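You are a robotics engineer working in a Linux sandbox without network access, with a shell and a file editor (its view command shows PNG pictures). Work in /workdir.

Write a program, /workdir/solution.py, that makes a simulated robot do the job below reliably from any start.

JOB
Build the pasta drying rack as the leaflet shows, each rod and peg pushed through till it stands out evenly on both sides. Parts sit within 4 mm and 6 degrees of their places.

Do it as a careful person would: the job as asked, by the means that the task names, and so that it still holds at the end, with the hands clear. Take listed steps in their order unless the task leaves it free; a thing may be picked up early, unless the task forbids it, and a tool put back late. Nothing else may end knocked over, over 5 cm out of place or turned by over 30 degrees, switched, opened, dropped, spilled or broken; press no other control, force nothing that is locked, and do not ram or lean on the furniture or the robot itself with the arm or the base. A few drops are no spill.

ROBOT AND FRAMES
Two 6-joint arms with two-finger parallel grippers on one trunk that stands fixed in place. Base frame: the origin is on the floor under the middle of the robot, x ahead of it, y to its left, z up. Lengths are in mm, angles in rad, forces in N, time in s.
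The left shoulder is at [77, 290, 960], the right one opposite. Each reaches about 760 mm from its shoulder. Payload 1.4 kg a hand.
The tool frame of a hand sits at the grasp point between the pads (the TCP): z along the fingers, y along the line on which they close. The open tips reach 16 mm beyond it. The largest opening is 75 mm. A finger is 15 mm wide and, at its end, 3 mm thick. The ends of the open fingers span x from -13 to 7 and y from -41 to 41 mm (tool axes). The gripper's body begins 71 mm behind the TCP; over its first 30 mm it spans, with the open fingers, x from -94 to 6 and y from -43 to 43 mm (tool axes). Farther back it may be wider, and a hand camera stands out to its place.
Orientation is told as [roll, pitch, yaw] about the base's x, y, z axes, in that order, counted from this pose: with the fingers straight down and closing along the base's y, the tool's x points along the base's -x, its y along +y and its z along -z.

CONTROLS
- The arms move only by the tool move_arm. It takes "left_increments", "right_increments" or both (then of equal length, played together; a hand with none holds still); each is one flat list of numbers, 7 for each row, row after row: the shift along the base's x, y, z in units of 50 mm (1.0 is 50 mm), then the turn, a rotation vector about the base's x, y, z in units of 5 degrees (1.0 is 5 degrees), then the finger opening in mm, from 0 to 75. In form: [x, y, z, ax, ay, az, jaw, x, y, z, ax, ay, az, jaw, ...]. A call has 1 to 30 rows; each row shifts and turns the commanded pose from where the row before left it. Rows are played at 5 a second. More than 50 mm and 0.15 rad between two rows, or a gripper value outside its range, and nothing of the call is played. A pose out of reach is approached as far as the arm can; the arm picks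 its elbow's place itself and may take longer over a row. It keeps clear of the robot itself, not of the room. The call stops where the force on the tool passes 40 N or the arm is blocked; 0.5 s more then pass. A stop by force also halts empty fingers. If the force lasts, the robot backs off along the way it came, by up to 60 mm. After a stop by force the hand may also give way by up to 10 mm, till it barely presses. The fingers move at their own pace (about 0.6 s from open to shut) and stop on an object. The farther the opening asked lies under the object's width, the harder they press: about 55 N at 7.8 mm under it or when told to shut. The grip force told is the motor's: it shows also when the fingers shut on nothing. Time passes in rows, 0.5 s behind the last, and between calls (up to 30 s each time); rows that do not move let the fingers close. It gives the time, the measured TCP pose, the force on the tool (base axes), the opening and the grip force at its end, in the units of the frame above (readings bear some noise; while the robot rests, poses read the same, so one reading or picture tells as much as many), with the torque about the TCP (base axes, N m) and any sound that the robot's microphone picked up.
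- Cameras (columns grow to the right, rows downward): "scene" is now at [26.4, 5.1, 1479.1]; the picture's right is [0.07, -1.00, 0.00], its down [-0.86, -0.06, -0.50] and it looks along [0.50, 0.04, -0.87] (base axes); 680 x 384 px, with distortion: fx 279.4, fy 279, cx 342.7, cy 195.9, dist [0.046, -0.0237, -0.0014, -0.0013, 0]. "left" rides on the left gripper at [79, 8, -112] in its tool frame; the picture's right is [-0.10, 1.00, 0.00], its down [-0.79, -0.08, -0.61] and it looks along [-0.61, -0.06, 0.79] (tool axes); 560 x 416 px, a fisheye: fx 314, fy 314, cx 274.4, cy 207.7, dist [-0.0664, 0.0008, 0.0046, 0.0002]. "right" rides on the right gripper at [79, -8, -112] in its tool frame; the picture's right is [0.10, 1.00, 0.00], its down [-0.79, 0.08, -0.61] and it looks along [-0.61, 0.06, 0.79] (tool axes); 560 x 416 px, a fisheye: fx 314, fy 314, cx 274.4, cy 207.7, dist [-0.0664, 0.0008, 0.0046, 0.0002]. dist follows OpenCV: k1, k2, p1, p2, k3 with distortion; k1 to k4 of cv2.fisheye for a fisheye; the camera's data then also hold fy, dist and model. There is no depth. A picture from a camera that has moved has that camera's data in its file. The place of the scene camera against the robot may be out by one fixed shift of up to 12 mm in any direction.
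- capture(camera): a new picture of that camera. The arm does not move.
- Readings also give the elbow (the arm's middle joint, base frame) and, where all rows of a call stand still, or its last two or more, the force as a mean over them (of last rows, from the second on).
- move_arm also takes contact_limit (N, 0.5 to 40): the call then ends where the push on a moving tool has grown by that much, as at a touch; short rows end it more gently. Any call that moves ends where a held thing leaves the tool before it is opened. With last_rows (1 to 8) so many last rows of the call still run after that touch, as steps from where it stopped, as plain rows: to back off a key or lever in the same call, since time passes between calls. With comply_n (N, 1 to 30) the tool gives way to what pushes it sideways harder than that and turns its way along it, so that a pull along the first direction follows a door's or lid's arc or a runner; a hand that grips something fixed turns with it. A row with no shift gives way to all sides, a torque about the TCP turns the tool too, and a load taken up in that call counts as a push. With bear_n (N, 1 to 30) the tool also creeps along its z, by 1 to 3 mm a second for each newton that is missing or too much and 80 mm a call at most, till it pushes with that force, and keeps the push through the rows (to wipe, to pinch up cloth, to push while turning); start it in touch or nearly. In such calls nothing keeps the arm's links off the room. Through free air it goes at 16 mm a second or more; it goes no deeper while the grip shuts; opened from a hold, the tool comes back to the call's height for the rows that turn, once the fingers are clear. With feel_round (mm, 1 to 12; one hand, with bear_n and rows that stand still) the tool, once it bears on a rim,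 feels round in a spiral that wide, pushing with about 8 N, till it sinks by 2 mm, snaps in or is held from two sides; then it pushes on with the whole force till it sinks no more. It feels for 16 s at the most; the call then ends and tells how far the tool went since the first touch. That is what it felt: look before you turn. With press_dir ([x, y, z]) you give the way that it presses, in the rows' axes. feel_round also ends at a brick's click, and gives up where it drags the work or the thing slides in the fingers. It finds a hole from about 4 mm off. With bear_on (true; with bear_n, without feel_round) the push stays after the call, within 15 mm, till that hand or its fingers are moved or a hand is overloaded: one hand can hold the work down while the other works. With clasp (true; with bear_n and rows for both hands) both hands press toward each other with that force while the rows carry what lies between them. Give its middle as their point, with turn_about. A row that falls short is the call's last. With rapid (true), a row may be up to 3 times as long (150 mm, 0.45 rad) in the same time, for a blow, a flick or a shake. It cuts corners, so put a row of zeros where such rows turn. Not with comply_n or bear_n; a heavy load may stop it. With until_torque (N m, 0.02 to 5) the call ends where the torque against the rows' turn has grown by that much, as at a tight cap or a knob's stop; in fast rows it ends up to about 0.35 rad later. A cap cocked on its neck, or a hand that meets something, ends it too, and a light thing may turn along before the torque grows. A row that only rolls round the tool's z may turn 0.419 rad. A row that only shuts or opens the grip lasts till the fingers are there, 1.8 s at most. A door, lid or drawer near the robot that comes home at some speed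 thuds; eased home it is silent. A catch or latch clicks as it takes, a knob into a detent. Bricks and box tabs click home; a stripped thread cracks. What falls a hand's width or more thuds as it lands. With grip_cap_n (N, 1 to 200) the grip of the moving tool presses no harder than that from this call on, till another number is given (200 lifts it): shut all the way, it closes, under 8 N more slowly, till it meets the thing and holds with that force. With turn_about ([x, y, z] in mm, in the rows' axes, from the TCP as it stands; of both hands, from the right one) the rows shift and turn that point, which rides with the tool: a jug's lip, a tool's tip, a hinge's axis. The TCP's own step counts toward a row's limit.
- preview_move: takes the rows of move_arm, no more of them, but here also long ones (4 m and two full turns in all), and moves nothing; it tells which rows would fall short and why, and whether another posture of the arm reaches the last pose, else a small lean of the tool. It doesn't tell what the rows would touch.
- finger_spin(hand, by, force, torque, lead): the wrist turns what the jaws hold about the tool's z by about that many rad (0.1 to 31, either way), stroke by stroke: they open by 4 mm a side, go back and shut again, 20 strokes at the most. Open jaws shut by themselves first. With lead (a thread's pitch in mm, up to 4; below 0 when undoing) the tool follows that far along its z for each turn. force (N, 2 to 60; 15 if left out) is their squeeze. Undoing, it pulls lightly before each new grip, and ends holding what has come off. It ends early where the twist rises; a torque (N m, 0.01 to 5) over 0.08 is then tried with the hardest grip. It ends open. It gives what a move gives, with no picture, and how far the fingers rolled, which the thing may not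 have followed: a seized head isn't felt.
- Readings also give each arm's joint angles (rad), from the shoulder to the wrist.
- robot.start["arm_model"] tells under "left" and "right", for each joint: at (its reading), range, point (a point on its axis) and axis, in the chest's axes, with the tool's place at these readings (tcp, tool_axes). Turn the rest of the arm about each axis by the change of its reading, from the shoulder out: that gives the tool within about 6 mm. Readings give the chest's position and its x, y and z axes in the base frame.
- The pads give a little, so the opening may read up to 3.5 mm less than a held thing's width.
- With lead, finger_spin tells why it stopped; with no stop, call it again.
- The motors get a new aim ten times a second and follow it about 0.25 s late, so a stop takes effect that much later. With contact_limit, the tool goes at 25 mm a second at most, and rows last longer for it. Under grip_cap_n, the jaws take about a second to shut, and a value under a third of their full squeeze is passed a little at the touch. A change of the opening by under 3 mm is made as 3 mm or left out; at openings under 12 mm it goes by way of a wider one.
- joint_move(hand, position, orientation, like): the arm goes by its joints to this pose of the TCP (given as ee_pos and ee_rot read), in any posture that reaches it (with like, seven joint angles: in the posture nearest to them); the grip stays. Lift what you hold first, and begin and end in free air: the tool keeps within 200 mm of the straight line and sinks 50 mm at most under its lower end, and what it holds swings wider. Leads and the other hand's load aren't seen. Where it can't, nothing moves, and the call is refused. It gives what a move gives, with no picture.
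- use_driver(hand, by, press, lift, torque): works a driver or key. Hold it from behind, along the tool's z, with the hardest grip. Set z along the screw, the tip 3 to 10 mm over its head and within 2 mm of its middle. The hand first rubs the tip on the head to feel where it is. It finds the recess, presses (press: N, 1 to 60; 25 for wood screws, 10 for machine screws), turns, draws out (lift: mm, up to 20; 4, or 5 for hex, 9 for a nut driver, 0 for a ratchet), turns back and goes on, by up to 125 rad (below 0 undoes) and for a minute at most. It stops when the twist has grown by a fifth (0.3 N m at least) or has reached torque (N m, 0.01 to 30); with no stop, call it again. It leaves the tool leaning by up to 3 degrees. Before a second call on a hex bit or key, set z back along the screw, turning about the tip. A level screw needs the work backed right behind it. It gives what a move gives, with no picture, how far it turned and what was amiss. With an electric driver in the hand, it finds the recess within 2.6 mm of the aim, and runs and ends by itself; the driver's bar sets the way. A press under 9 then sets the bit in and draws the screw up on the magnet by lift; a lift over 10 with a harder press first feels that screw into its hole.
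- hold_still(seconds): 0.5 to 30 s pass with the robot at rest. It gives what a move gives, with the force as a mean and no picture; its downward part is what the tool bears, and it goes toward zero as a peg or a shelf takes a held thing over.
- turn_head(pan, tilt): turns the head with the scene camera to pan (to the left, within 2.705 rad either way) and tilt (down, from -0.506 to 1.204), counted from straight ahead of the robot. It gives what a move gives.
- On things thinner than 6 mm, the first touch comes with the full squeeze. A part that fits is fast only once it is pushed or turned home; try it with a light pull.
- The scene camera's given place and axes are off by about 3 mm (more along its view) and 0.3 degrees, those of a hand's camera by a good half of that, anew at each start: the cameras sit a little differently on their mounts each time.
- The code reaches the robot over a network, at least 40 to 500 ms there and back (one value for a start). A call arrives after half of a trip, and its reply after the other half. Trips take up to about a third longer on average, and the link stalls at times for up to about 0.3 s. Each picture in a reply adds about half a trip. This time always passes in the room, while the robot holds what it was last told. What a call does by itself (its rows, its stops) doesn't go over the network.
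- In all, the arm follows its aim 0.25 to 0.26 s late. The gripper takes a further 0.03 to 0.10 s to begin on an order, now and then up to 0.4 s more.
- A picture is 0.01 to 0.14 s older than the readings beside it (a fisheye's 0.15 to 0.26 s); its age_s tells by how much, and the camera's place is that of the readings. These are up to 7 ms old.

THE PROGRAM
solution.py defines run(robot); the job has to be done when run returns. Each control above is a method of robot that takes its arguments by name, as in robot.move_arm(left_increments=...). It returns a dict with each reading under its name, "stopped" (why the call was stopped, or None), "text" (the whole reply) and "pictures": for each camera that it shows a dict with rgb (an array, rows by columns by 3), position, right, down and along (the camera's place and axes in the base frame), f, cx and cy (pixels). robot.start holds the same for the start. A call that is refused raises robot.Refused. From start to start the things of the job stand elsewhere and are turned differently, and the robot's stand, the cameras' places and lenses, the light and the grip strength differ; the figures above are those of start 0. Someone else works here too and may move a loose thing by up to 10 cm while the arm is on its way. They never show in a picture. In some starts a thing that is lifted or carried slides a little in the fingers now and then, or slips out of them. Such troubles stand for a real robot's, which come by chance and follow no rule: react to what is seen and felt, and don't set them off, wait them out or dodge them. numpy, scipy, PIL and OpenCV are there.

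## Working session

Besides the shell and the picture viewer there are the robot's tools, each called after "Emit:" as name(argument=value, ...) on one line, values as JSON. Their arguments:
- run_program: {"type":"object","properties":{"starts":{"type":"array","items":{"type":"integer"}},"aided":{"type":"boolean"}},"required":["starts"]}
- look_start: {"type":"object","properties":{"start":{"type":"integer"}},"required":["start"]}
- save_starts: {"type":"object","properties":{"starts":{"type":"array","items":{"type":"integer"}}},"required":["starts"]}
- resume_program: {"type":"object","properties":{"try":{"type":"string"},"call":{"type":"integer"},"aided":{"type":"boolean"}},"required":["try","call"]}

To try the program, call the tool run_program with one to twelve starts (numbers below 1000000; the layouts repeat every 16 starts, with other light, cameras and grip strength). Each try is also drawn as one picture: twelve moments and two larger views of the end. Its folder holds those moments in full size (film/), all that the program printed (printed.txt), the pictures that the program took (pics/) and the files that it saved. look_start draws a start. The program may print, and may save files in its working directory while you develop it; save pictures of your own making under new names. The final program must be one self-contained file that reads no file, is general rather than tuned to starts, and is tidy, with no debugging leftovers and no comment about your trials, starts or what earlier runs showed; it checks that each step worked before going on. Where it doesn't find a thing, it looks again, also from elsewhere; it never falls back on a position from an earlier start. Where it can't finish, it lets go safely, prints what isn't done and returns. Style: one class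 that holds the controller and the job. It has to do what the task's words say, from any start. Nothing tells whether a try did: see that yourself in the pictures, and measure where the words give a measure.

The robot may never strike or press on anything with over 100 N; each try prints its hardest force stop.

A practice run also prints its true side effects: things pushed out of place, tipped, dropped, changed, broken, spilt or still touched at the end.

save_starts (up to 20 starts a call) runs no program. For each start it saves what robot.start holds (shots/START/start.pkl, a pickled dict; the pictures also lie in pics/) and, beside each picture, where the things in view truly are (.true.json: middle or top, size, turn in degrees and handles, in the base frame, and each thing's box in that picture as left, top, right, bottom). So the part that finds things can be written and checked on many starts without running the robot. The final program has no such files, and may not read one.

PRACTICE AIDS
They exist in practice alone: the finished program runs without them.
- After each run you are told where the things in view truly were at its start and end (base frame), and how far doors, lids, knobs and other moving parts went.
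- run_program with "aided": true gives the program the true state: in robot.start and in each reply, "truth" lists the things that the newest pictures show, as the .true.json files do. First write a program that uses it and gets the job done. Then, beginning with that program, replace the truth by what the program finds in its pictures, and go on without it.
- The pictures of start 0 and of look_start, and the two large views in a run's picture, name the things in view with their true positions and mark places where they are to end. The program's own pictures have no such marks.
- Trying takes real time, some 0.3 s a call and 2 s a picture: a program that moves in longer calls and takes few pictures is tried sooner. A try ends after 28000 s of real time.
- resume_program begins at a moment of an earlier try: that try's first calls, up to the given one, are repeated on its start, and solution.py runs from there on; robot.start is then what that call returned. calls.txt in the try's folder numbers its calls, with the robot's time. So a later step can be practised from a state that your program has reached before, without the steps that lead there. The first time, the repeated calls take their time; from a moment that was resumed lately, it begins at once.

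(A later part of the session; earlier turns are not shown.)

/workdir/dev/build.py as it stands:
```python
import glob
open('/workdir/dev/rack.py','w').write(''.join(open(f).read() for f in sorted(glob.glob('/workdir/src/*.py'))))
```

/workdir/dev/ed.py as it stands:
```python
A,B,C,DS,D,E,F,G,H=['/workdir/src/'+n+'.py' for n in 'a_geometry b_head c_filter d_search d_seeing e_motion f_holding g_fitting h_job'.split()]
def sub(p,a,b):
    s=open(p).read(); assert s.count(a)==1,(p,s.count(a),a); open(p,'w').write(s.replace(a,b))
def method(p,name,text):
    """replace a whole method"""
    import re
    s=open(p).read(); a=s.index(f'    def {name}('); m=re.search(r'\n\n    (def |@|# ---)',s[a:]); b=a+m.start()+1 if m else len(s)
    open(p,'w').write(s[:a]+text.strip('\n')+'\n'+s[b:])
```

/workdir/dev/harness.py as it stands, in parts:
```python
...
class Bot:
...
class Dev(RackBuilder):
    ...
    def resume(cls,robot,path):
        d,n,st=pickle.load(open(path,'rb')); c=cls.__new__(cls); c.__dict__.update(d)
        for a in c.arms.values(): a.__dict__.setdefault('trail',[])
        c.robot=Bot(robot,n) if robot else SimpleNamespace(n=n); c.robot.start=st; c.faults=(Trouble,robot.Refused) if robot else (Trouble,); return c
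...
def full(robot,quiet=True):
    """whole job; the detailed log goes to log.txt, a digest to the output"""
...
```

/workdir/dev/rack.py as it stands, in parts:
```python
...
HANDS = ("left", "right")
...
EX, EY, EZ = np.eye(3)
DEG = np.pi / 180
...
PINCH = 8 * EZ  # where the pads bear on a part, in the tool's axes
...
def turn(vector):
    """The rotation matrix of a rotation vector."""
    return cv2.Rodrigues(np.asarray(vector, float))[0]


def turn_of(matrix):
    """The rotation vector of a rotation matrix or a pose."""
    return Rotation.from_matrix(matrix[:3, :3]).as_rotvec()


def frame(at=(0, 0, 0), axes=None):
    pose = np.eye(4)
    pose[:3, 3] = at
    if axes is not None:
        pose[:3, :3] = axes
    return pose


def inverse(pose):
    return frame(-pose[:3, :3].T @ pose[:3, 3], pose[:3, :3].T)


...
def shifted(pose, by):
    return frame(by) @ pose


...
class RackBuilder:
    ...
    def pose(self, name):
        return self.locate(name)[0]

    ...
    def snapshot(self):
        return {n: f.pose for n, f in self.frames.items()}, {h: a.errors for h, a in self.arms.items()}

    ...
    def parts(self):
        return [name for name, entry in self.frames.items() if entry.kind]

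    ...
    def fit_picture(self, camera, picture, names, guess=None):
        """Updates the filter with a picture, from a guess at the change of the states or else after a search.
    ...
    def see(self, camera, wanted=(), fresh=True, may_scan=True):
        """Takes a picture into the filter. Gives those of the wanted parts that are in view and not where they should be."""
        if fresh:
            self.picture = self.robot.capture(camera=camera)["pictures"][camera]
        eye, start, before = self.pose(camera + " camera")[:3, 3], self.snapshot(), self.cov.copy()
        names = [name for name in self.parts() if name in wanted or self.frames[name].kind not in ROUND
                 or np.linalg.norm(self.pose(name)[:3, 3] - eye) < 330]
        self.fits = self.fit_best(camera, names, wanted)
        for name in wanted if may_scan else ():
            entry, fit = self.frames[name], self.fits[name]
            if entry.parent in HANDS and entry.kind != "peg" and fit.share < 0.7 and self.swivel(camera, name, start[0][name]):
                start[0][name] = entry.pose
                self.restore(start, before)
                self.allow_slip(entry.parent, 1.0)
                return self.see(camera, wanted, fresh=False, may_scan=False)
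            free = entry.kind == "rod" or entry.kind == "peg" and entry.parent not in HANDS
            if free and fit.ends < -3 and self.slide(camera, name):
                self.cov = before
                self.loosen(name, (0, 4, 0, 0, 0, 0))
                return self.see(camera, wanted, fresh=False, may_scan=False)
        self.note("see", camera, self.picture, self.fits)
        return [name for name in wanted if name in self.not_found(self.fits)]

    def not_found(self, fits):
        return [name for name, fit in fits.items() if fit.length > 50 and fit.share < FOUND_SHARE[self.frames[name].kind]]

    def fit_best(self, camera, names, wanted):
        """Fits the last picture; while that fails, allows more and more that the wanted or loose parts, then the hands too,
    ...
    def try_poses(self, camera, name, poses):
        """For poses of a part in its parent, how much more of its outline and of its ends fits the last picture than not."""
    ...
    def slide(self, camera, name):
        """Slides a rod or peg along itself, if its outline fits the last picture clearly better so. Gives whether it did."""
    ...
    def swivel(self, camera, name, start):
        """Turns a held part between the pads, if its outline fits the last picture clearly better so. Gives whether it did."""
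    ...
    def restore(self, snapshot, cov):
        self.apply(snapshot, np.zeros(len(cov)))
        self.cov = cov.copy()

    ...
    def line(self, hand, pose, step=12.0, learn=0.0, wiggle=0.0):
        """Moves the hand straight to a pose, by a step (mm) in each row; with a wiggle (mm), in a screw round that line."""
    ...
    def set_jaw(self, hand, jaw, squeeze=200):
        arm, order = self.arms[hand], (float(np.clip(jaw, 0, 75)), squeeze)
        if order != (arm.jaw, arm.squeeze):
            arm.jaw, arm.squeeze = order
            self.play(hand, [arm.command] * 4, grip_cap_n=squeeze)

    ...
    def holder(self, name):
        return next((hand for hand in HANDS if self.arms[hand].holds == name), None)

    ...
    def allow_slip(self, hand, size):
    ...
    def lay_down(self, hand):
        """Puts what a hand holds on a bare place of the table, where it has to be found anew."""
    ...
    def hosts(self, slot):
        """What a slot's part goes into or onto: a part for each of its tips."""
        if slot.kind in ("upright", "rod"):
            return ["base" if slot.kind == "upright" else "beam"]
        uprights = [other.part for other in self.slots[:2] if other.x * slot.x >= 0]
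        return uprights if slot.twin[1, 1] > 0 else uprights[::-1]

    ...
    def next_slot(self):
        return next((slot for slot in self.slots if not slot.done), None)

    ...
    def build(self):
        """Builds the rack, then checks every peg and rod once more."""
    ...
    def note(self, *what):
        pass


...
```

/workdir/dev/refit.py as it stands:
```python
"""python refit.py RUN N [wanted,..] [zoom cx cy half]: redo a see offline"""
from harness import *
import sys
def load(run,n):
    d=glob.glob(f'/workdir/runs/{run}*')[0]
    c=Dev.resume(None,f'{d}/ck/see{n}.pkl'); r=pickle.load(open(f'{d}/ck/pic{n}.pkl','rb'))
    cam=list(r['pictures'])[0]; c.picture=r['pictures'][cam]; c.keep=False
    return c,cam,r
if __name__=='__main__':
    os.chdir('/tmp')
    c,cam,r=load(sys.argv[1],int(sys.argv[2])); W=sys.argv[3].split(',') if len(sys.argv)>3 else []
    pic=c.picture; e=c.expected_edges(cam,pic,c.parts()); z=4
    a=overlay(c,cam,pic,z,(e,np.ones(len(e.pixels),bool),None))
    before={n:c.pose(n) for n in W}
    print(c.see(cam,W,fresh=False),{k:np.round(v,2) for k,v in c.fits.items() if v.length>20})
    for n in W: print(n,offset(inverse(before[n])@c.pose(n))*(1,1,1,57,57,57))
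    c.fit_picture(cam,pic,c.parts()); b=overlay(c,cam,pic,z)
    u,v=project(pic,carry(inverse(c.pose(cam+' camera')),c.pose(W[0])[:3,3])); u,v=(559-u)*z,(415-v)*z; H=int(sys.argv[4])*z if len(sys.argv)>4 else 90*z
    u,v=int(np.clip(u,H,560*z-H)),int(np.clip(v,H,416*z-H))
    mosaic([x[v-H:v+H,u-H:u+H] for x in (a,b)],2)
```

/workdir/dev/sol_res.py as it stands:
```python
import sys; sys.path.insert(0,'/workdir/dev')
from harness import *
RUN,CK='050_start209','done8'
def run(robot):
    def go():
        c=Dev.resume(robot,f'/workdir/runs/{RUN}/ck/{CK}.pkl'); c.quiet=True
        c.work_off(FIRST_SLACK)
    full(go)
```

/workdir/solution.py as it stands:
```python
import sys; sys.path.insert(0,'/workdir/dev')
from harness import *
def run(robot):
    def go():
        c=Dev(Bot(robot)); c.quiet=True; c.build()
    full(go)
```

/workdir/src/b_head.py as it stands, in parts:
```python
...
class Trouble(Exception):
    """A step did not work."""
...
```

View /workdir/pics/m.png

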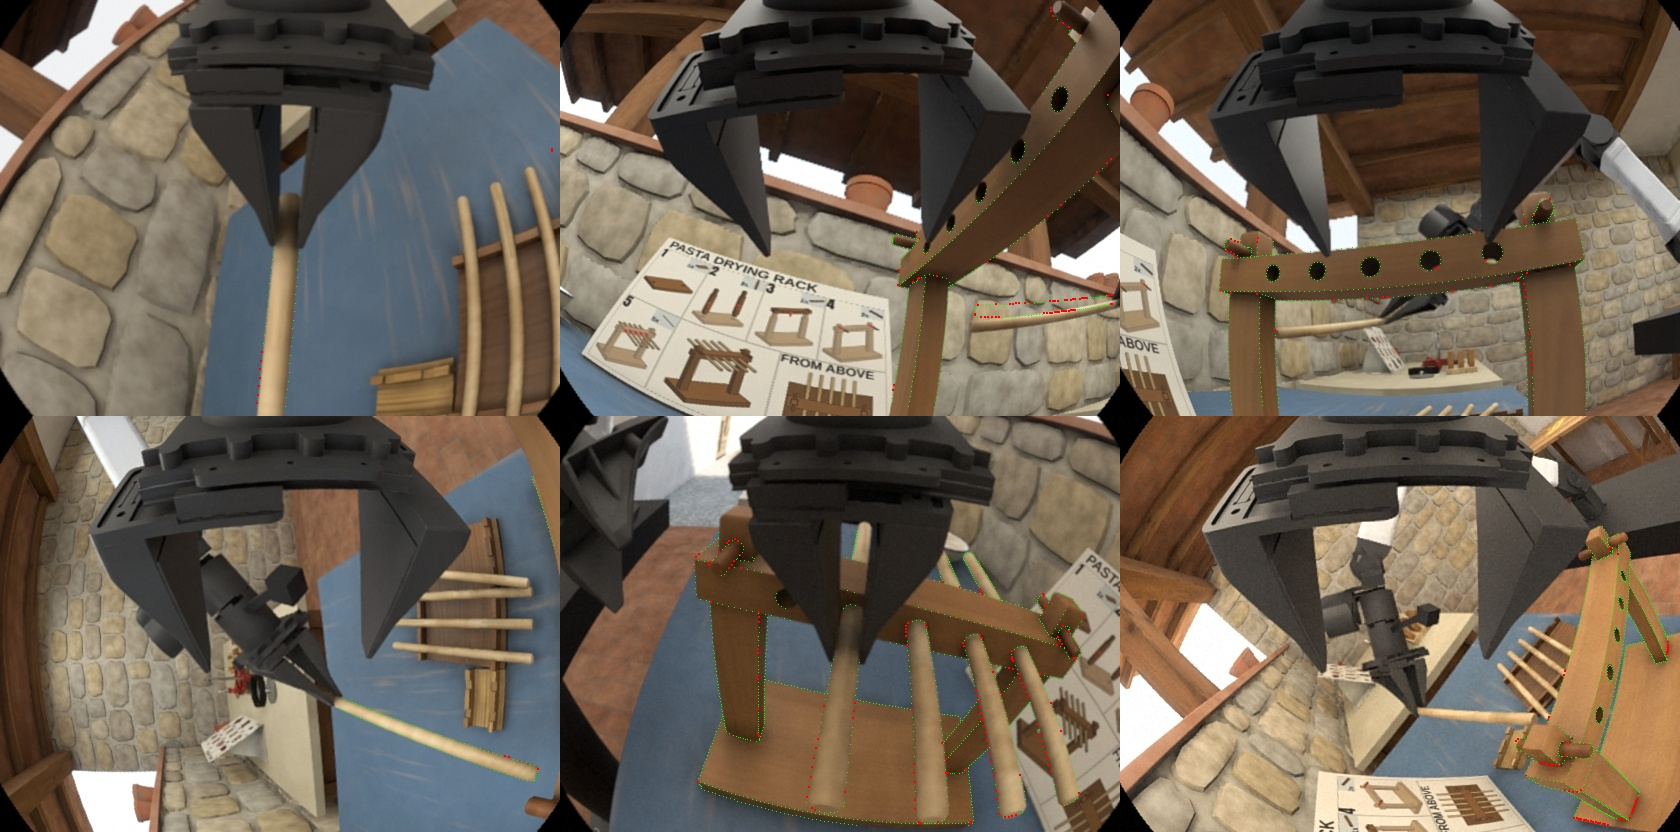

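```bash
cd /workdir/dev; export OMP_NUM_THREADS=1 OPENBLAS_NUM_THREADS=1; cat > e9.py <<'EOF'
from ed import *
sub(D,'''            entry, fit = self.frames[name], self.fits[name]
            if entry.parent in HANDS and entry.kind != "peg" and fit.share < 0.7 and self.swivel(camera, name, start[0][name]):
                start[0][name] = entry.pose
                self.restore(start, before)
                self.allow_slip(entry.parent, 1.0)
                return self.see(camera, wanted, fresh=False, may_scan=False)
            free = entry.kind == "rod" or entry.kind == "peg" and entry.parent not in HANDS
            if free and fit.ends < -3 and self.slide(camera, name):
''','''            kind, held = self.frames[name].kind, self.frames[name].parent in HANDS
            if held and kind != "peg" and self.fits[name].length > 50 and self.fits[name].share < 0.82:
                self.try_swivel(camera, name, wanted, start, before)
            if (kind == "rod" or kind == "peg" and not held) and self.fits[name].ends < -3 and self.slide(camera, name):
''')
method(D,'swivel','''    def try_swivel(self, camera, name, wanted, start, before):
        """Fits the last picture anew with a held part swivelled between the pads, and keeps that if it is clearly better."""
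        entry, angles, first = self.frames[name], np.arange(-45, 46), (self.snapshot(), self.cov)
        self.restore(start, before)
        self.fit_picture(camera, self.picture, [other for other in self.fits if other not in (name, *self.not_found(self.fits))] or [name])
        poses = [frame(PINCH, turn(angle * DEG * EY)) @ frame(-PINCH) @ start[0][name] for angle in angles]
        best = self.try_poses(camera, name, poses)[0].argmax()
        if abs(angles[best]) > 3:
            self.restore(start, before)
            entry.pose = poses[best]
            self.allow_slip(entry.parent, 1.0)
            fits = self.fit_best(camera, list(self.fits), wanted)
            self.note("swivel", name, angles[best], np.round(self.fits[name][:2], 2), np.round(fits[name][:2], 2))
            if fits[name].length > 100 and fits[name].share > max(self.fits[name].share + 0.15, 0.75):
                self.fits = fits
                return
        self.restore(*first)
''')
EOF
python e9.py; python build.py; cat > t64.py <<'EOF'
"""redo sees of held parts with a low share: t64.py RUNS"""
from refit import *
import re
os.chdir('/tmp'); count=0
for d in sorted(sum([glob.glob(f'/workdir/runs/{a}*') for a in sys.argv[1:]],[])):
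    run=os.path.basename(d)
    for l in open(d+'/log.txt'):
        m=re.match(r'\[(\d+)\] see (left|right) (.*)',l)
        if not m: continue
        low={k:float(s) for k,s,L in re.findall(r'(\w+):([\d.]+)/(\d+)',m[3]) if float(s)<0.82}
        n=int(m[1])
        if (run[-3:],n) in (('218',410),('221',431)): low={'ro2':0.8,'ro3':0.8}
        if not low: continue
        try: c=Dev.resume(None,f'{d}/ck/see{n}.pkl')
        except Exception: continue
        held=[p for p in c.parts() if c.frames[p].parent in HANDS and not p.startswith('peg') and p[:2]+p[-1] in low]
        if not held: continue
        c,cam,r=load(run,n); notes=[]; c.note=lambda *w:notes.append(w)
        slot=c.next_slot(); W=[held[0]]+(c.hosts(slot) if slot and slot.part==held[0] and cam!=c.frames[held[0]].parent else [])
        t=time.time(); A=c.frames[held[0]].pose; c.see(cam,W,fresh=False); count+=1
        for w in notes:
            if w[0]=='swivel' and (w[4][0]>w[3][0]+0.07 or w[3][0]<0.55): print(run[-3:],n,'own' if cam==c.frames[held[0]].parent else 'other',*w[1:],'now %.2f/%.0f'%c.fits[held[0]][:2],'turned %.1f'%np.degrees(turn_of(c.frames[held[0]].pose@inverse(A))[1]),'%.1fs'%(time.time()-t),flush=True)
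print(count)
EOF
timeout 575 python t64.py 052_start218 052_start221 052_start214 052_start215 052_start220 052_start217 050_start204
```

```text
214 395 other rod 3 -9 [  0.66 199.83] [  0.74 199.86] now 0.66/200 turned -0.0 2.1s
214 469 other rod 4 -7 [ 0.51 96.2 ] [ 0.66 94.58] now 0.51/96 turned -0.0 4.1s
217 440 own rod 4 -25 [  0.61 317.21] [  1.   325.93] now 1.00/326 turned -24.0 3.7s
217 443 other rod 4 -42 [  0.17 249.41] [  0.85 222.87] now 0.85/223 turned -36.7 3.2s
217 445 other rod 4 -23 [  0.58 164.16] [  0.96 242.1 ] now 0.96/242 turned -20.0 2.1s
217 448 other rod 4 35 [  0.16 311.41] [0.  9.3] now 0.16/311 turned 0.0 3.4s
217 457 other rod 4 -7 [  0.17 122.77] [  0.41 111.6 ] now 0.17/123 turned 0.0 5.1s
217 459 other rod 4 -9 [  0.25 114.68] [  0.54 139.52] now 0.25/115 turned 0.0 4.8s
217 461 other rod 4 45 [  0.18 193.59] [  0.54 172.85] now 0.18/194 turned 0.0 4.6s
217 473 other rod 4 -11 [  0.18 173.49] [  0.53 157.79] now 0.18/173 turned 0.0 5.5s
217 475 other rod 4 -11 [  0.07 209.28] [  0.4  182.03] now 0.07/209 turned 0.0 4.6s
217 478 other rod 4 5 [  0.68 309.28] [  0.89 334.01] now 0.89/334 turned 7.7 2.3s
217 492 other rod 4 14 [  0.07 192.91] [  0.1  128.29] now 0.07/193 turned -0.0 5.8s
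217 533 other rod 4 5 [  0.45 282.99] [  0.44 278.7 ] now 0.45/283 turned 0.1 5.1s
217 542 other rod 4 45 [  0.3  147.23] [  0.53 100.87] now 0.30/147 turned 0.1 6.0s
217 544 other rod 4 45 [  0.32 149.49] [  0.54 100.64] now 0.32/149 turned 0.0 4.2s
217 600 other rod 2 35 [  0.16 241.76] [  0.54 241.24] now 0.16/242 turned 0.0 5.7s
217 602 other rod 2 26 [  0.09 209.41] [ 0.65 46.74] now 0.09/209 turned -0.0 3.5s
217 604 other rod 2 25 [  0.15 204.72] [  0.56 207.78] now 0.15/205 turned 0.0 3.6s
217 613 other rod 2 45 [  0.1  193.43] [  0.53 113.28] now 0.10/193 turned 0.0 5.1s
217 615 other rod 2 24 [  0.17 196.96] [  0.54 196.91] now 0.17/197 turned 0.0 4.7s
217 617 other rod 2 30 [  0.22 216.73] [  0.71 181.67] now 0.22/217 turned 0.0 4.0s
217 627 other rod 2 24 [  0.17 214.77] [  0.54 190.36] now 0.17/215 turned 0.0 3.4s
217 629 other rod 2 24 [  0.22 231.67] [  0.53 206.06] now 0.22/232 turned 0.0 4.1s
217 631 other rod 2 23 [  0.21 254.37] [  0.06 162.7 ] now 0.21/254 turned -0.0 4.9s
217 645 other rod 2 42 [  0.2  146.83] [ 0.5  45.05] now 0.20/147 turned -0.0 3.5s
217 647 other rod 2 17 [  0.22 214.3 ] [  0.41 211.21] now 0.22/214 turned -0.0 4.5s
217 698 other rod 2 26 [  0.26 272.85] [ 0.54 27.44] now 0.26/273 turned 0.2 4.0s
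217 700 other rod 2 26 [  0.23 228.51] [ 0.84 19.18] now 0.23/229 turned 0.1 4.1s
217 735 other rod 2 -4 [  0.67 113.2 ] [  0.78 152.88] now 0.67/113 turned -0.1 1.6s
217 739 other rod 2 13 [ 0.46 67.87] [ 0.75 48.18] now 0.46/68 turned -0.0 3.1s
217 741 other rod 2 11 [ 0.46 78.88] [ 0.59 57.38] now 0.46/79 turned -0.1 3.4s
217 743 other rod 2 11 [ 0.4  78.68] [ 0.57 57.36] now 0.40/79 turned 0.0 3.0s
217 745 other rod 2 11 [  0.36 124.36] [  0.61 130.01] now 0.36/124 turned 0.0 3.4s
217 747 other rod 2 7 [  0.35 117.3 ] [  0.54 144.97] now 0.35/117 turned 0.0 4.9s
218 410 own rod 2 -25 [  0.81 322.9 ] [  1.   321.45] now 1.00/321 turned -20.2 4.5s
218 413 other rod 2 -9 [  0.57 279.77] [  0.97 296.02] now 0.97/296 turned -6.9 1.9s
218 417 other rod 2 -5 [  0.53 196.38] [  0.46 216.01] now 0.53/196 turned -0.0 4.8s
218 437 other rod 2 -4 [  0.67 194.59] [  0.76 193.  ] now 0.67/195 turned -0.1 2.4s
220 321 other rod 1 27 [  0.38 229.18] [  0.63 200.92] now 0.38/229 turned -0.0 2.7s
221 434 other rod 3 6 [  0.57 133.37] [  0.92 137.82] now 0.92/138 turned 5.3 1.9s
221 436 other rod 3 8 [  0.4  172.25] [  0.99 176.85] now 0.99/177 turned 7.1 3.2s
221 438 other rod 3 8 [  0.5  206.79] [  0.96 211.01] now 0.96/211 turned 7.1 3.8s
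221 445 own rod 3 9 [  0.66 161.81] [  0.83 143.44] now 0.83/143 turned 8.5 1.7s
138
```

```bash
cd /workdir/dev; export OMP_NUM_THREADS=1 OPENBLAS_NUM_THREADS=1; cat > e9.py <<'EOF'
from ed import *
sub(D,'''            if held and kind != "peg" and self.fits[name].length > 50 and self.fits[name].share < 0.82:
''','''            unsure = np.diag(before)[self.frames[name].span][3:].max() > DEG ** 2
            if held and kind != "peg" and self.fits[name].length > 50 and self.fits[name].share < (0.82 if unsure else 0.6):
''')
sub(D,'''        self.restore(start, before)
        self.fit_picture(camera, self.picture, [other for other in self.fits if other not in (name, *self.not_found(self.fits))] or [name])
''','''        others = [other for other in self.fits if other not in (name, *self.not_found(self.fits))]
        self.restore(start, before)
        if others:
            self.fit_picture(camera, self.picture, others)
''')
EOF
python e9.py; python build.py; timeout 500 python t64.py 052_start218 052_start221; sed -i "s/^RUN,CK=.*/RUN,CK='052_start217','done5'/" sol_res.py; cp sol_res.py ../solution.py
```

```text
218 410 own rod 2 -25 [  0.81 322.9 ] [  1.   321.45] now 1.00/321 turned -20.2 4.6s
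218 413 other rod 2 -9 [  0.57 279.77] [  0.97 296.02] now 0.97/296 turned -6.9 1.7s
218 417 other rod 2 -5 [  0.53 196.38] [  0.46 216.01] now 0.53/196 turned -0.0 4.1s
221 434 other rod 3 6 [  0.57 133.37] [  0.92 137.82] now 0.92/138 turned 5.3 2.0s
221 436 other rod 3 8 [  0.4  172.25] [  0.99 176.85] now 0.99/177 turned 7.1 3.7s
221 438 other rod 3 8 [  0.5  206.79] [  0.96 211.01] now 0.96/211 turned 7.1 3.7s
221 445 own rod 3 9 [  0.66 161.81] [  0.83 143.44] now 0.83/143 turned 8.5 1.8s
55
```

Emit:
resume_program(try="052_start217", call=426)

```text
start 217: the program ran to its end; ended at 1289 s after 215 calls; force stops 0; side effects: none; picture: runs/053_start217/film.png
truly, at the start (base frame, mm): rack base middle [560.0, -60.0, 751.0], turned 85.0 degrees; top beam middle [577.0, 130.0, 754.0], turned -97.0 degrees; upright middle [558.0, 218.0, 751.0], turned 1.0 degrees; locking peg middle [702.0, -270.0, 761.0], turned -88.0 degrees; upright middle [536.0, 325.0, 751.0], turned 15.0 degrees; locking peg middle [742.0, -268.0, 761.0], turned -88.0 degrees; drying rod middle [436.0, -357.0, 762.0], turned -90.0 degrees; drying rod middle [474.0, -357.0, 762.0], turned -90.0 degrees; drying rod middle [512.0, -357.0, 762.0], turned -90.0 degrees; drying rod middle [550.0, -357.0, 762.0], turned -90.0 degrees; drying rod middle [588.0, -358.0, 762.0], turned -90.0 degrees; rod rest middle [512.0, -357.0, 751.0], turned -90.0 degrees
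truly, at the end (base frame, mm): rack base middle [560.0, -60.0, 751.0], turned 85.0 degrees; top beam middle [560.0, -60.0, 946.0], turned -95.0 degrees; upright middle [448.0, -51.0, 864.0], turned -95.0 degrees; locking peg middle [671.0, -71.0, 966.0], turned -94.0 degrees; upright middle [671.0, -69.0, 864.0], turned -95.0 degrees; locking peg middle [448.0, -51.0, 966.0], turned -95.0 degrees; drying rod middle [636.0, -66.0, 945.0], turned -95.0 degrees; drying rod middle [597.0, -63.0, 945.0], turned -95.0 degrees; drying rod middle [560.0, -59.0, 945.0], turned -95.0 degrees; drying rod middle [521.0, -55.0, 945.0], turned -95.0 degrees; drying rod middle [484.0, -53.0, 945.0], turned -95.0 degrees; rod rest middle [513.0, -358.0, 751.0], turned -90.0 degrees; peg rest middle [720.0, -269.0, 750.0], turned -87.0 degrees
real 323 s
```

```bash
cd /workdir/runs/053_start217; head -30 log.txt | cut -c1-150; grep swivel log.txt; cd /workdir/dev; cat chk.py | head -30
```

```text
[426] tip rod 4 [-110.43 -153.64 -184.13] [-0.    0.    4.34] [0.65 0.59 0.54]
[434] grasp rod 4 25 [-2.29 -1.58 -1.88]
[435] grasp rod 4 0 [ 2.23 -1.35  0.24]
[436] closed rod 4 10.8
[442] swivel rod 4 38 [  0.7  233.61] [  0.5  310.94]
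[442] slide rod 4 -65.0 [-213.98 -158.55] [  0.63 -10.59] False
[442] see left bem:0.98/1087 ro0:0.77/315 ro4:0.70/234 pe0:0.65/90
[442] sight ['rod 4', 'beam'] [] [1.01 1.16 0.46]
[444] slide rod 4 2.166666666666659 [-157.6  -145.92] [-3.58  4.01] False
[444] sight ['rod 4', 'beam'] [] [0.82 1.04 0.41]
[446] sight ['rod 4', 'beam'] [] [0.68 1.01 0.53]
[449] tip rod 4 [ 0.3  -5.04 -0.13] [0.02 0.2  0.03] [0.74 1.05 0.67]
[452] tip rod 4 [-2.12  1.02 -0.66] [ 0.12  0.12 -0.1 ] [0.73 1.05 0.67]
[455] tip rod 4 [-2.13  1.07 -0.77] [ 0.06  0.07 -0.01] [0.7  1.05 0.66]
[458] tip rod 4 [0.7  2.63 0.42] [-0.03 -0.15  0.06] [0.69 1.06 0.65]
[461] tip rod 4 [-0.37 12.32  0.26] [0.08 0.03 0.16] [0.75 1.11 0.73]
[465] tip rod 4 [ 0.15 46.39 -0.01] [ 0.2  -0.1   0.24] [0.32 0.46 0.33]
[465] drive 103.26089450105331 0.0 103.60674792116491 [-0.76  0.04  0.33]
[468] tip rod 4 [-0.67 80.71  0.08] [-0.09 -0.1   0.52] [0.3  0.35 0.33]
[468] drive 69.0711652807766 0.24209739407811667 69.28824380312588 [-0.95  0.02  0.09]
[471] tip rod 4 [ -0.73 114.57  -0.87] [-0.5  -0.36  0.65] [0.37 0.52 0.42]
[471] drive 34.64412190156294 0.39405235972261465 35.42986305950231 [-0.91 -0.03 -0.58]
[474] tip rod 4 [ -0.59 150.36   0.02] [-0.1  -0.42  0.26] [0.4  0.52 0.51]
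[474] drive 0.0 0.9440711702801735 -0.3556323728105042 [-0.8  -0.03 -0.27]
[474] tip rod 4 [ -0.59 150.36   0.02] [-0.1  -0.42  0.26] [0.4  0.52 0.51]
[476] tip rod 4 [ -0.59 150.36   0.03] [-0.1   0.    0.26] [0.4  0.52 0.51]
[477] inspect rod 4 [] [  0.96 259.57   9.82]
[478] inspect rod 4 [] [  1.   362.14  12.02]
[478] tip rod 4 [  0.09 150.19   0.12] [-0.03  0.   -0.13] [0.4  0.46 0.5 ]
[478] DONE rod 4 t=964 real=376
[442] swivel rod 4 38 [  0.7  233.61] [  0.5  310.94]
"""paste 'truly, at the end' lines on stdin: worst errors against base and against host"""
import sys,re,numpy as np
for line in sys.stdin:
    T=[(m[0].strip(),np.array(list(map(float,m[1].split(',')))),float(m[2])) for m in re.findall(r'([a-z ]+) middle \[([^\]]+)\], turned (-?[\d.]+)',line)]
    if not T: continue
    b=[t for t in T if t[0].endswith('base')][0]; ups=sorted([t[1] for t in T if t[0]=='upright'],key=lambda p:p[0])
    a=np.radians(b[2]+90); d=np.array([np.cos(a),np.sin(a),0]); d*=np.sign(d[0]); n=np.array([-d[1],d[0],0]); out=[]
    for name,p,yaw in T:
        q=p-b[1]; x,y,z=q@d,q@n,q[2]
        P={'upright':[(112,113),(-112,113)],'top beam':[(0,195)],'locking peg':[(112,215.6),(-112,215.6)],'drying rod':[(38*k,195) for k in range(-2,3)]}.get(name)
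        if P:
            e=min((np.array([x-px,y,z-pz]) for px,pz in P),key=np.linalg.norm); out.append('%s %.1f'%(name.split()[-1][:3],np.linalg.norm(e))+('(%+.1f)'%y if np.linalg.norm(e)>2.2 else '')+('!yaw' if abs((yaw-b[2]+90)%180-90)>3 else ''))
    print(len(out),' '.join(out))
```

```bash
cd /workdir/dev; cat > sol_swivel.py <<'EOF'
import sys; sys.path.insert(0,'/workdir/dev')
from harness import *
class T(Dev):
    def pick(s,slot):
        super().pick(slot)
        if slot.troubles: return
        h=s.holder(slot.part); u=RNG.random(); e=s.frames[slot.part]
        if u<0.12 and slot.kind in ROUND:
            print('TEST lay down',slot.part,s.robot.n); s.lay_down(h); raise Trouble('test')
        if slot.kind=='rod' and u<0.7:
            top=s.pose(h); down=RNG.uniform(15,70); s.line(h,shifted(top,-down*EZ),10)
            s.set_jaw(h,0,1.5); s.set_jaw(h,0); s.line(h,top,10); print('TEST droop',slot.part,s.robot.n,round(115-down))
        elif slot.kind!='rod' and u<0.6:
            a=RNG.uniform(6,20)*RNG.choice([-1,1]); e.pose=frame(PINCH,turn(a*DEG*EY))@frame(-PINCH)@e.pose; print('TEST belief',slot.part,s.robot.n,round(a))
def run(robot):
    global RNG; RNG=np.random.default_rng(int(robot.start['left_ee_pos'][0]*10))
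    def go():
        c=T(Bot(robot)); c.quiet=True; c.build()
    full(go)
EOF
cp sol_swivel.py ../solution.py
```

```text
(no output)
```

Emit:
run_program(starts=[224,225,226,227,228,229,230,231])

```text
start 224: the program ran to its end; ended at 1775 s after 686 calls; force stops 0; side effects: none; picture: runs/054_start224/film.png
truly, at the start (base frame, mm): rack base middle [559.0, 46.0, 751.0], turned -95.0 degrees; top beam middle [587.0, 208.0, 754.0], turned -92.0 degrees; upright middle [537.0, 305.0, 751.0], turned 6.0 degrees; locking peg middle [613.0, -128.0, 761.0], turned -89.0 degrees; upright middle [534.0, 408.0, 751.0], turned 20.0 degrees; locking peg middle [653.0, -128.0, 761.0], turned -89.0 degrees; drying rod middle [356.0, -257.0, 762.0], turned -93.0 degrees; drying rod middle [394.0, -259.0, 762.0], turned -93.0 degrees; drying rod middle [432.0, -261.0, 762.0], turned -93.0 degrees; drying rod middle [470.0, -263.0, 762.0], turned -93.0 degrees; drying rod middle [508.0, -265.0, 762.0], turned -93.0 degrees; rod rest middle [432.0, -261.0, 751.0], turned -93.0 degrees
truly, at the end (base frame, mm): rack base middle [559.0, 46.0, 751.0], turned -95.0 degrees; top beam middle [559.0, 47.0, 946.0], turned -95.0 degrees; upright middle [447.0, 56.0, 864.0], turned -95.0 degrees; locking peg middle [671.0, 38.0, 966.0], turned -93.0 degrees; upright middle [671.0, 38.0, 864.0], turned 85.0 degrees; locking peg middle [447.0, 55.0, 966.0], turned -96.0 degrees; drying rod middle [635.0, 39.0, 945.0], turned -94.0 degrees; drying rod middle [598.0, 43.0, 945.0], turned -95.0 degrees; drying rod middle [559.0, 47.0, 945.0], turned -94.0 degrees; drying rod middle [521.0, 49.0, 945.0], turned -94.0 degrees; drying rod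 middle [484.0, 53.0, 945.0], turned -94.0 degrees; rod rest middle [432.0, -261.0, 751.0], turned -93.0 degrees
TEST belief upright 0 30 -19
TEST droop rod 0 495 80
Trouble: the rod 0 cannot be seen in the expected place.
TEST droop rod 2 562 93
TEST droop rod 4 617 81
The rack is built.
real 1533 s

start 225: the program ran to its end; ended at 2127 s after 719 calls; force stops 0; side effects: none; picture: runs/054_start225/film.png
truly, at the start (base frame, mm): rack base middle [517.0, -121.0, 751.0], turned -104.0 degrees; top beam middle [450.0, 41.0, 754.0], turned 92.0 degrees; upright middle [502.0, 140.0, 751.0], turned 10.0 degrees; locking peg middle [619.0, -314.0, 761.0], turned -89.0 degrees; upright middle [507.0, 271.0, 751.0], turned -16.0 degrees; locking peg middle [659.0, -313.0, 761.0], turned -89.0 degrees; drying rod middle [334.0, -431.0, 762.0], turned -80.0 degrees; drying rod middle [372.0, -424.0, 762.0], turned -80.0 degrees; drying rod middle [409.0, -417.0, 762.0], turned -80.0 degrees; drying rod middle [447.0, -411.0, 762.0], turned -80.0 degrees; drying rod middle [484.0, -404.0, 762.0], turned -80.0 degrees; rod rest middle [409.0, -417.0, 751.0], turned -80.0 degrees; peg rest middle [639.0, -314.0, 750.0], turned -89.0 degrees
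truly, at the end (base frame, mm): rack base middle [517.0, -121.0, 751.0], turned -104.0 degrees; top beam middle [482.0, 19.0, 768.0], turned -69.0 degrees; upright middle [626.0, -148.0, 864.0], turned -104.0 degrees; locking peg middle [619.0, -314.0, 761.0], turned -89.0 degrees; upright middle [408.0, -94.0, 864.0], turned -104.0 degrees; locking peg middle [659.0, -313.0, 761.0], turned -89.0 degrees; drying rod middle [334.0, -431.0, 762.0], turned -80.0 degrees; drying rod middle [372.0, -424.0, 762.0], turned -80.0 degrees; drying rod middle [409.0, -417.0, 762.0], turned -80.0 degrees; drying rod middle [447.0, -411.0, 762.0], turned -80.0 degrees; drying rod middle [484.0, -404.0, 762.0], turned -80.0 degrees; rod rest middle [409.0, -417.0, 751.0], turned -80.0 degrees
TEST belief upright 1 31 -13
[140] STOPPED move_arm stopped in row 17 (right hand): the held thing left the tool; the commanded pose is now the measured one
Trouble: the right arm was stopped on its way.
Trouble: cannot find: beam.
Trouble: cannot find: beam.
Trouble: cannot find: beam.
Trouble: cannot find: beam.
Trouble: cannot find: beam.
Trouble: cannot find: beam.
Trouble: cannot find: beam.
Trouble: cannot find: beam.
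Giving up.
Not done, or not confirmed: the beam at 0 mm along the base, the peg at 112 mm along the base, the peg at -112 mm along the base, the rod at 76 mm along the base, the rod at 38 mm along the base, the 
real 1535 s

start 226: the program ran to its end; ended at 2037 s after 928 calls; force stops 0; side effects: none; picture: runs/054_start226/film.png
truly, at the start (base frame, mm): rack base middle [409.0, -81.0, 751.0], turned 94.0 degrees; top beam middle [435.0, 73.0, 754.0], turned -93.0 degrees; upright middle [387.0, 165.0, 751.0], turned 6.0 degrees; locking peg middle [527.0, -302.0, 761.0], turned -86.0 degrees; upright middle [376.0, 271.0, 751.0], turned 8.0 degrees; locking peg middle [567.0, -300.0, 761.0], turned -86.0 degrees; drying rod middle [282.0, -412.0, 762.0], turned -89.0 degrees; drying rod middle [320.0, -411.0, 762.0], turned -89.0 degrees; drying rod middle [358.0, -411.0, 762.0], turned -89.0 degrees; drying rod middle [396.0, -410.0, 762.0], turned -89.0 degrees; drying rod middle [434.0, -409.0, 762.0], turned -89.0 degrees; rod rest middle [358.0, -411.0, 751.0], turned -89.0 degrees
truly, at the end (base frame, mm): rack base middle [411.0, -76.0, 751.0], turned 96.0 degrees; top beam middle [412.0, -76.0, 946.0], turned -84.0 degrees; upright middle [300.0, -89.0, 864.0], turned -84.0 degrees; locking peg middle [523.0, -62.0, 966.0], turned -84.0 degrees; upright middle [523.0, -64.0, 864.0], turned -84.0 degrees; locking peg middle [300.0, -89.0, 966.0], turned -84.0 degrees; drying rod middle [487.0, -68.0, 945.0], turned -83.0 degrees; drying rod middle [337.0, -86.0, 945.0], turned 96.0 degrees; drying rod middle [412.0, -75.0, 945.0], turned -84.0 degrees; drying rod middle [450.0, -71.0, 945.0], turned -84.0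 degrees; drying rod middle [375.0, -82.0, 945.0], turned -84.0 degrees; rod rest middle [358.0, -411.0, 751.0], turned -89.0 degrees; peg rest middle [546.0, -301.0, 750.0], turned -86.0 degrees
TEST belief upright 0 29 13
TEST belief upright 1 80 -18
TEST belief beam 119 -10
TEST belief peg 0 169 12
Trouble: the peg 0 does not go into its hole.
Trouble: the peg 0 cannot be seen in the expected place.
Trouble: the peg 0 cannot be seen in the expected place.
TEST lay down peg 1 516
Trouble: test.
TEST droop rod 1 629 56
TEST lay down rod 3 676
Trouble: test.
TEST droop rod 2 747 96
TEST droop rod 0 810 46
TEST droop rod 3 859 76
The rack is built.
real 1809 s

start 227: the program ran to its end; ended at 1354 s after 612 calls; force stops 0; side effects: none; picture: runs/054_start227/film.png
truly, at the start (base frame, mm): rack base middle [421.0, 91.0, 751.0], turned -113.0 degrees; top beam middle [381.0, 265.0, 754.0], turned -91.0 degrees; upright middle [466.0, 364.0, 751.0], turned 3.0 degrees; locking peg middle [533.0, -134.0, 761.0], turned -93.0 degrees; upright middle [455.0, 431.0, 751.0], turned 4.0 degrees; locking peg middle [573.0, -137.0, 761.0], turned -93.0 degrees; drying rod middle [279.0, -211.0, 762.0], turned -99.0 degrees; drying rod middle [316.0, -217.0, 762.0], turned -99.0 degrees; drying rod middle [354.0, -223.0, 762.0], turned -99.0 degrees; drying rod middle [391.0, -229.0, 762.0], turned -99.0 degrees; drying rod middle [429.0, -236.0, 762.0], turned -99.0 degrees; rod rest middle [354.0, -223.0, 751.0], turned -99.0 degrees; peg rest middle [553.0, -135.0, 750.0], turned -93.0 degrees
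truly, at the end (base frame, mm): rack base middle [421.0, 91.0, 751.0], turned -113.0 degrees; top beam middle [421.0, 92.0, 946.0], turned -113.0 degrees; upright middle [318.0, 135.0, 864.0], turned 67.0 degrees; locking peg middle [525.0, 49.0, 966.0], turned -111.0 degrees; upright middle [525.0, 48.0, 864.0], turned -112.0 degrees; locking peg middle [318.0, 134.0, 966.0], turned -113.0 degrees; drying rod middle [491.0, 62.0, 945.0], turned -113.0 degrees; drying rod middle [456.0, 77.0, 945.0], turned -113.0 degrees; drying rod middle [423.0, 93.0, 945.0], turned -113.0 degrees; drying rod middle [387.0, 107.0, 945.0], turned -113.0 degrees; drying rod middle [352.0, 121.0, 946.0], turned -113.0 degrees; rod rest middle [353.0, -223.0, 751.0], turned -100.0 degrees
TEST belief upright 0 29 14
TEST belief peg 1 236 -11
Trouble: the left arm did not get to its goal.
TEST droop rod 3 312 47
TEST droop rod 4 362 88
TEST droop rod 1 412 76
TEST droop rod 0 538 61
The rack is built.
real 1372 s

start 228: the program ran to its end; ended at 1881 s after 794 calls; force stops 0; side effects: none; picture: runs/054_start228/film.png
truly, at the start (base frame, mm): rack base middle [479.0, 59.0, 751.0], turned -78.0 degrees; top beam middle [591.0, 211.0, 754.0], turned -96.0 degrees; upright middle [563.0, 310.0, 751.0], turned -4.0 degrees; locking peg middle [638.0, -107.0, 761.0], turned -87.0 degrees; upright middle [455.0, 428.0, 751.0], turned -1.0 degrees; locking peg middle [678.0, -105.0, 761.0], turned -87.0 degrees; drying rod middle [387.0, -254.0, 762.0], turned -98.0 degrees; drying rod middle [424.0, -259.0, 762.0], turned -98.0 degrees; drying rod middle [462.0, -265.0, 762.0], turned -98.0 degrees; drying rod middle [499.0, -270.0, 762.0], turned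 -98.0 degrees; drying rod middle [537.0, -275.0, 762.0], turned -98.0 degrees; rod rest middle [462.0, -265.0, 751.0], turned -98.0 degrees
truly, at the end (base frame, mm): rack base middle [488.0, -20.0, 751.0], turned -43.0 degrees; top beam middle [489.0, -20.0, 946.0], turned 137.0 degrees; upright middle [412.0, -102.0, 864.0], turned 137.0 degrees; locking peg middle [568.0, 60.0, 966.0], turned -43.0 degrees; upright middle [565.0, 61.0, 864.0], turned -43.0 degrees; locking peg middle [411.0, -101.0, 966.0], turned 137.0 degrees; drying rod middle [514.0, 8.0, 945.0], turned 137.0 degrees; drying rod middle [540.0, 36.0, 945.0], turned 137.0 degrees; drying rod middle [489.0, -21.0, 945.0], turned 136.0 degrees; drying rod middle [464.0, -48.0, 945.0], turned 137.0 degrees; drying rod middle [437.0, -75.0, 946.0], turned 137.0 degrees; rod rest middle [471.0, -281.0, 751.0], turned -106.0 degrees
TEST belief upright 0 29 19
Trouble: the upright 0 cannot be seen in the expected place.
TEST belief beam 144 16
TEST belief peg 0 205 -7
TEST belief peg 1 305 10
Trouble: the peg 1 does not go into its hole.
Trouble: the rod 1 cannot be seen in the expected place.
TEST droop rod 1 501 94
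TEST droop rod 3 570 97
TEST lay down rod 0 684
Trouble: test.
The rack is built.
real 1667 s

start 229: the program ran to its end; ended at 1431 s after 590 calls; force stops 0; side effects: none; picture: runs/054_start229/film.png
truly, at the start (base frame, mm): rack base middle [450.0, -25.0, 751.0], turned -70.0 degrees; top beam middle [357.0, 165.0, 754.0], turned -94.0 degrees; upright middle [381.0, 241.0, 751.0], turned 2.0 degrees; locking peg middle [545.0, -218.0, 761.0], turned -96.0 degrees; upright middle [400.0, 306.0, 751.0], turned 4.0 degrees; locking peg middle [585.0, -222.0, 761.0], turned -96.0 degrees; drying rod middle [301.0, -338.0, 762.0], turned -90.0 degrees; drying rod middle [339.0, -338.0, 762.0], turned -90.0 degrees; drying rod middle [377.0, -338.0, 762.0], turned -90.0 degrees; drying rod middle [415.0, -338.0, 762.0], turned -90.0 degrees; drying rod middle [453.0, -337.0, 762.0], turned -90.0 degrees; rod rest middle [377.0, -338.0, 751.0], turned -90.0 degrees; peg rest middle [565.0, -220.0, 750.0], turned -96.0 degrees; leaflet middle [744.0, 51.0, 873.0], turned -85.0 degrees
truly, at the end (base frame, mm): rack base middle [450.0, -25.0, 751.0], turned -70.0 degrees; top beam middle [450.0, -25.0, 946.0], turned -70.0 degrees; upright middle [555.0, 13.0, 864.0], turned -70.0 degrees; locking peg middle [555.0, 12.0, 966.0], turned -70.0 degrees; upright middle [345.0, -63.0, 864.0], turned -70.0 degrees; locking peg middle [345.0, -65.0, 966.0], turned -70.0 degrees; drying rod middle [521.0, 0.0, 945.0], turned -70.0 degrees; drying rod middle [485.0, -13.0, 945.0], turned -70.0 degrees; drying rod middle [449.0, -24.0, 945.0], turned -70.0 degrees; drying rod middle [413.0, -37.0, 945.0], turned -70.0 degrees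; drying rod middle [378.0, -50.0, 946.0], turned -70.0 degrees; rod rest middle [377.0, -338.0, 751.0], turned -90.0 degrees
TEST belief upright 0 29 13
Trouble: the fingers ran into something at the upright 0.
TEST belief upright 1 76 -7
TEST belief beam 113 -18
Trouble: the beam cannot be reached in the expected place.
TEST droop rod 3 387 47
TEST droop rod 4 437 86
The rack is built.
real 1303 s

start 230: the program ran to its end; ended at 1581 s after 677 calls; force stops 0; side effects: none; picture: runs/054_start230/film.png
truly, at the start (base frame, mm): rack base middle [557.0, -41.0, 751.0], turned 104.0 degrees; top beam middle [509.0, 122.0, 754.0], turned -81.0 degrees; upright middle [528.0, 214.0, 751.0], turned 5.0 degrees; locking peg middle [639.0, -253.0, 761.0], turned -97.0 degrees; upright middle [544.0, 313.0, 751.0], turned -11.0 degrees; locking peg middle [678.0, -257.0, 761.0], turned -97.0 degrees; drying rod middle [416.0, -336.0, 762.0], turned -92.0 degrees; drying rod middle [454.0, -337.0, 762.0], turned -92.0 degrees; drying rod middle [492.0, -339.0, 762.0], turned -92.0 degrees; drying rod middle [529.0, -340.0, 762.0], turned -92.0 degrees; drying rod middle [567.0, -341.0, 762.0], turned -92.0 degrees; rod rest middle [492.0, -339.0, 751.0], turned -92.0 degrees
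truly, at the end (base frame, mm): rack base middle [557.0, -41.0, 751.0], turned 104.0 degrees; top beam middle [557.0, -41.0, 946.0], turned -76.0 degrees; upright middle [666.0, -14.0, 864.0], turned -76.0 degrees; locking peg middle [449.0, -68.0, 966.0], turned -76.0 degrees; upright middle [448.0, -68.0, 864.0], turned -76.0 degrees; locking peg middle [666.0, -13.0, 966.0], turned -76.0 degrees; drying rod middle [630.0, -21.0, 945.0], turned -77.0 degrees; drying rod middle [593.0, -31.0, 945.0], turned -76.0 degrees; drying rod middle [557.0, -42.0, 945.0], turned -76.0 degrees; drying rod middle [520.0, -51.0, 945.0], turned -76.0 degrees; drying rod middle [483.0, -58.0, 946.0], turned -76.0 degrees; rod rest middle [494.0, -339.0, 751.0], turned -93.0 degrees
TEST belief upright 1 29 -7
TEST belief upright 0 85 6
[86] STOPPED move_arm stopped in row 5 (left hand): the held thing left the tool; the commanded pose is now the measured one
Trouble: the left arm was stopped on its way.
TEST belief beam 147 7
Trouble: the peg 0 cannot be seen in the expected place.
TEST droop rod 0 373 70
TEST droop rod 3 501 65
TEST droop rod 1 555 79
TEST droop rod 2 605 97
The rack is built.
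real 1390 s

start 231: the program ran to its end; ended at 1404 s after 610 calls; force stops 0; side effects: none; picture: runs/054_start231/film.png
truly, at the start (base frame, mm): rack base middle [507.0, -36.0, 751.0], turned 77.0 degrees; top beam middle [448.0, 150.0, 754.0], turned -98.0 degrees; upright middle [388.0, 225.0, 751.0], turned 2.0 degrees; locking peg middle [603.0, -208.0, 761.0], turned -127.0 degrees; upright middle [448.0, 381.0, 751.0], turned 36.0 degrees; locking peg middle [635.0, -233.0, 761.0], turned -127.0 degrees; drying rod middle [329.0, -322.0, 762.0], turned -77.0 degrees; drying rod middle [366.0, -314.0, 762.0], turned -77.0 degrees; drying rod middle [403.0, -305.0, 762.0], turned -77.0 degrees; drying rod middle [440.0, -297.0, 762.0], turned -77.0 degrees; drying rod middle [477.0, -288.0, 762.0], turned -77.0 degrees; rod rest middle [403.0, -305.0, 751.0], turned -77.0 degrees; peg rest middle [619.0, -221.0, 750.0], turned -127.0 degrees
truly, at the end (base frame, mm): rack base middle [507.0, -36.0, 751.0], turned 77.0 degrees; top beam middle [507.0, -36.0, 946.0], turned -103.0 degrees; upright middle [616.0, -61.0, 864.0], turned -103.0 degrees; locking peg middle [616.0, -62.0, 966.0], turned -103.0 degrees; upright middle [398.0, -11.0, 864.0], turned -103.0 degrees; locking peg middle [398.0, -10.0, 966.0], turned -103.0 degrees; drying rod middle [544.0, -45.0, 945.0], turned -103.0 degrees; drying rod middle [581.0, -52.0, 945.0], turned -103.0 degrees; drying rod middle [507.0, -35.0, 945.0], turned -103.0 degrees; drying rod middle [471.0, -26.0, 945.0], turned 77.0 degrees; drying rod middle [433.0, -19.0, 945.0], turned -103.0 degrees; rod rest middle [401.0, -305.0, 751.0], turned -78.0 degrees
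TEST belief upright 1 32 -20
TEST belief upright 0 81 -9
TEST belief beam 114 17
TEST belief peg 0 172 15
Trouble: the peg 0 cannot be seen in the expected place.
TEST lay down rod 1 319
Trouble: test.
TEST droop rod 1 405 74
TEST droop rod 2 509 89
The rack is built.
real 1295 s
```

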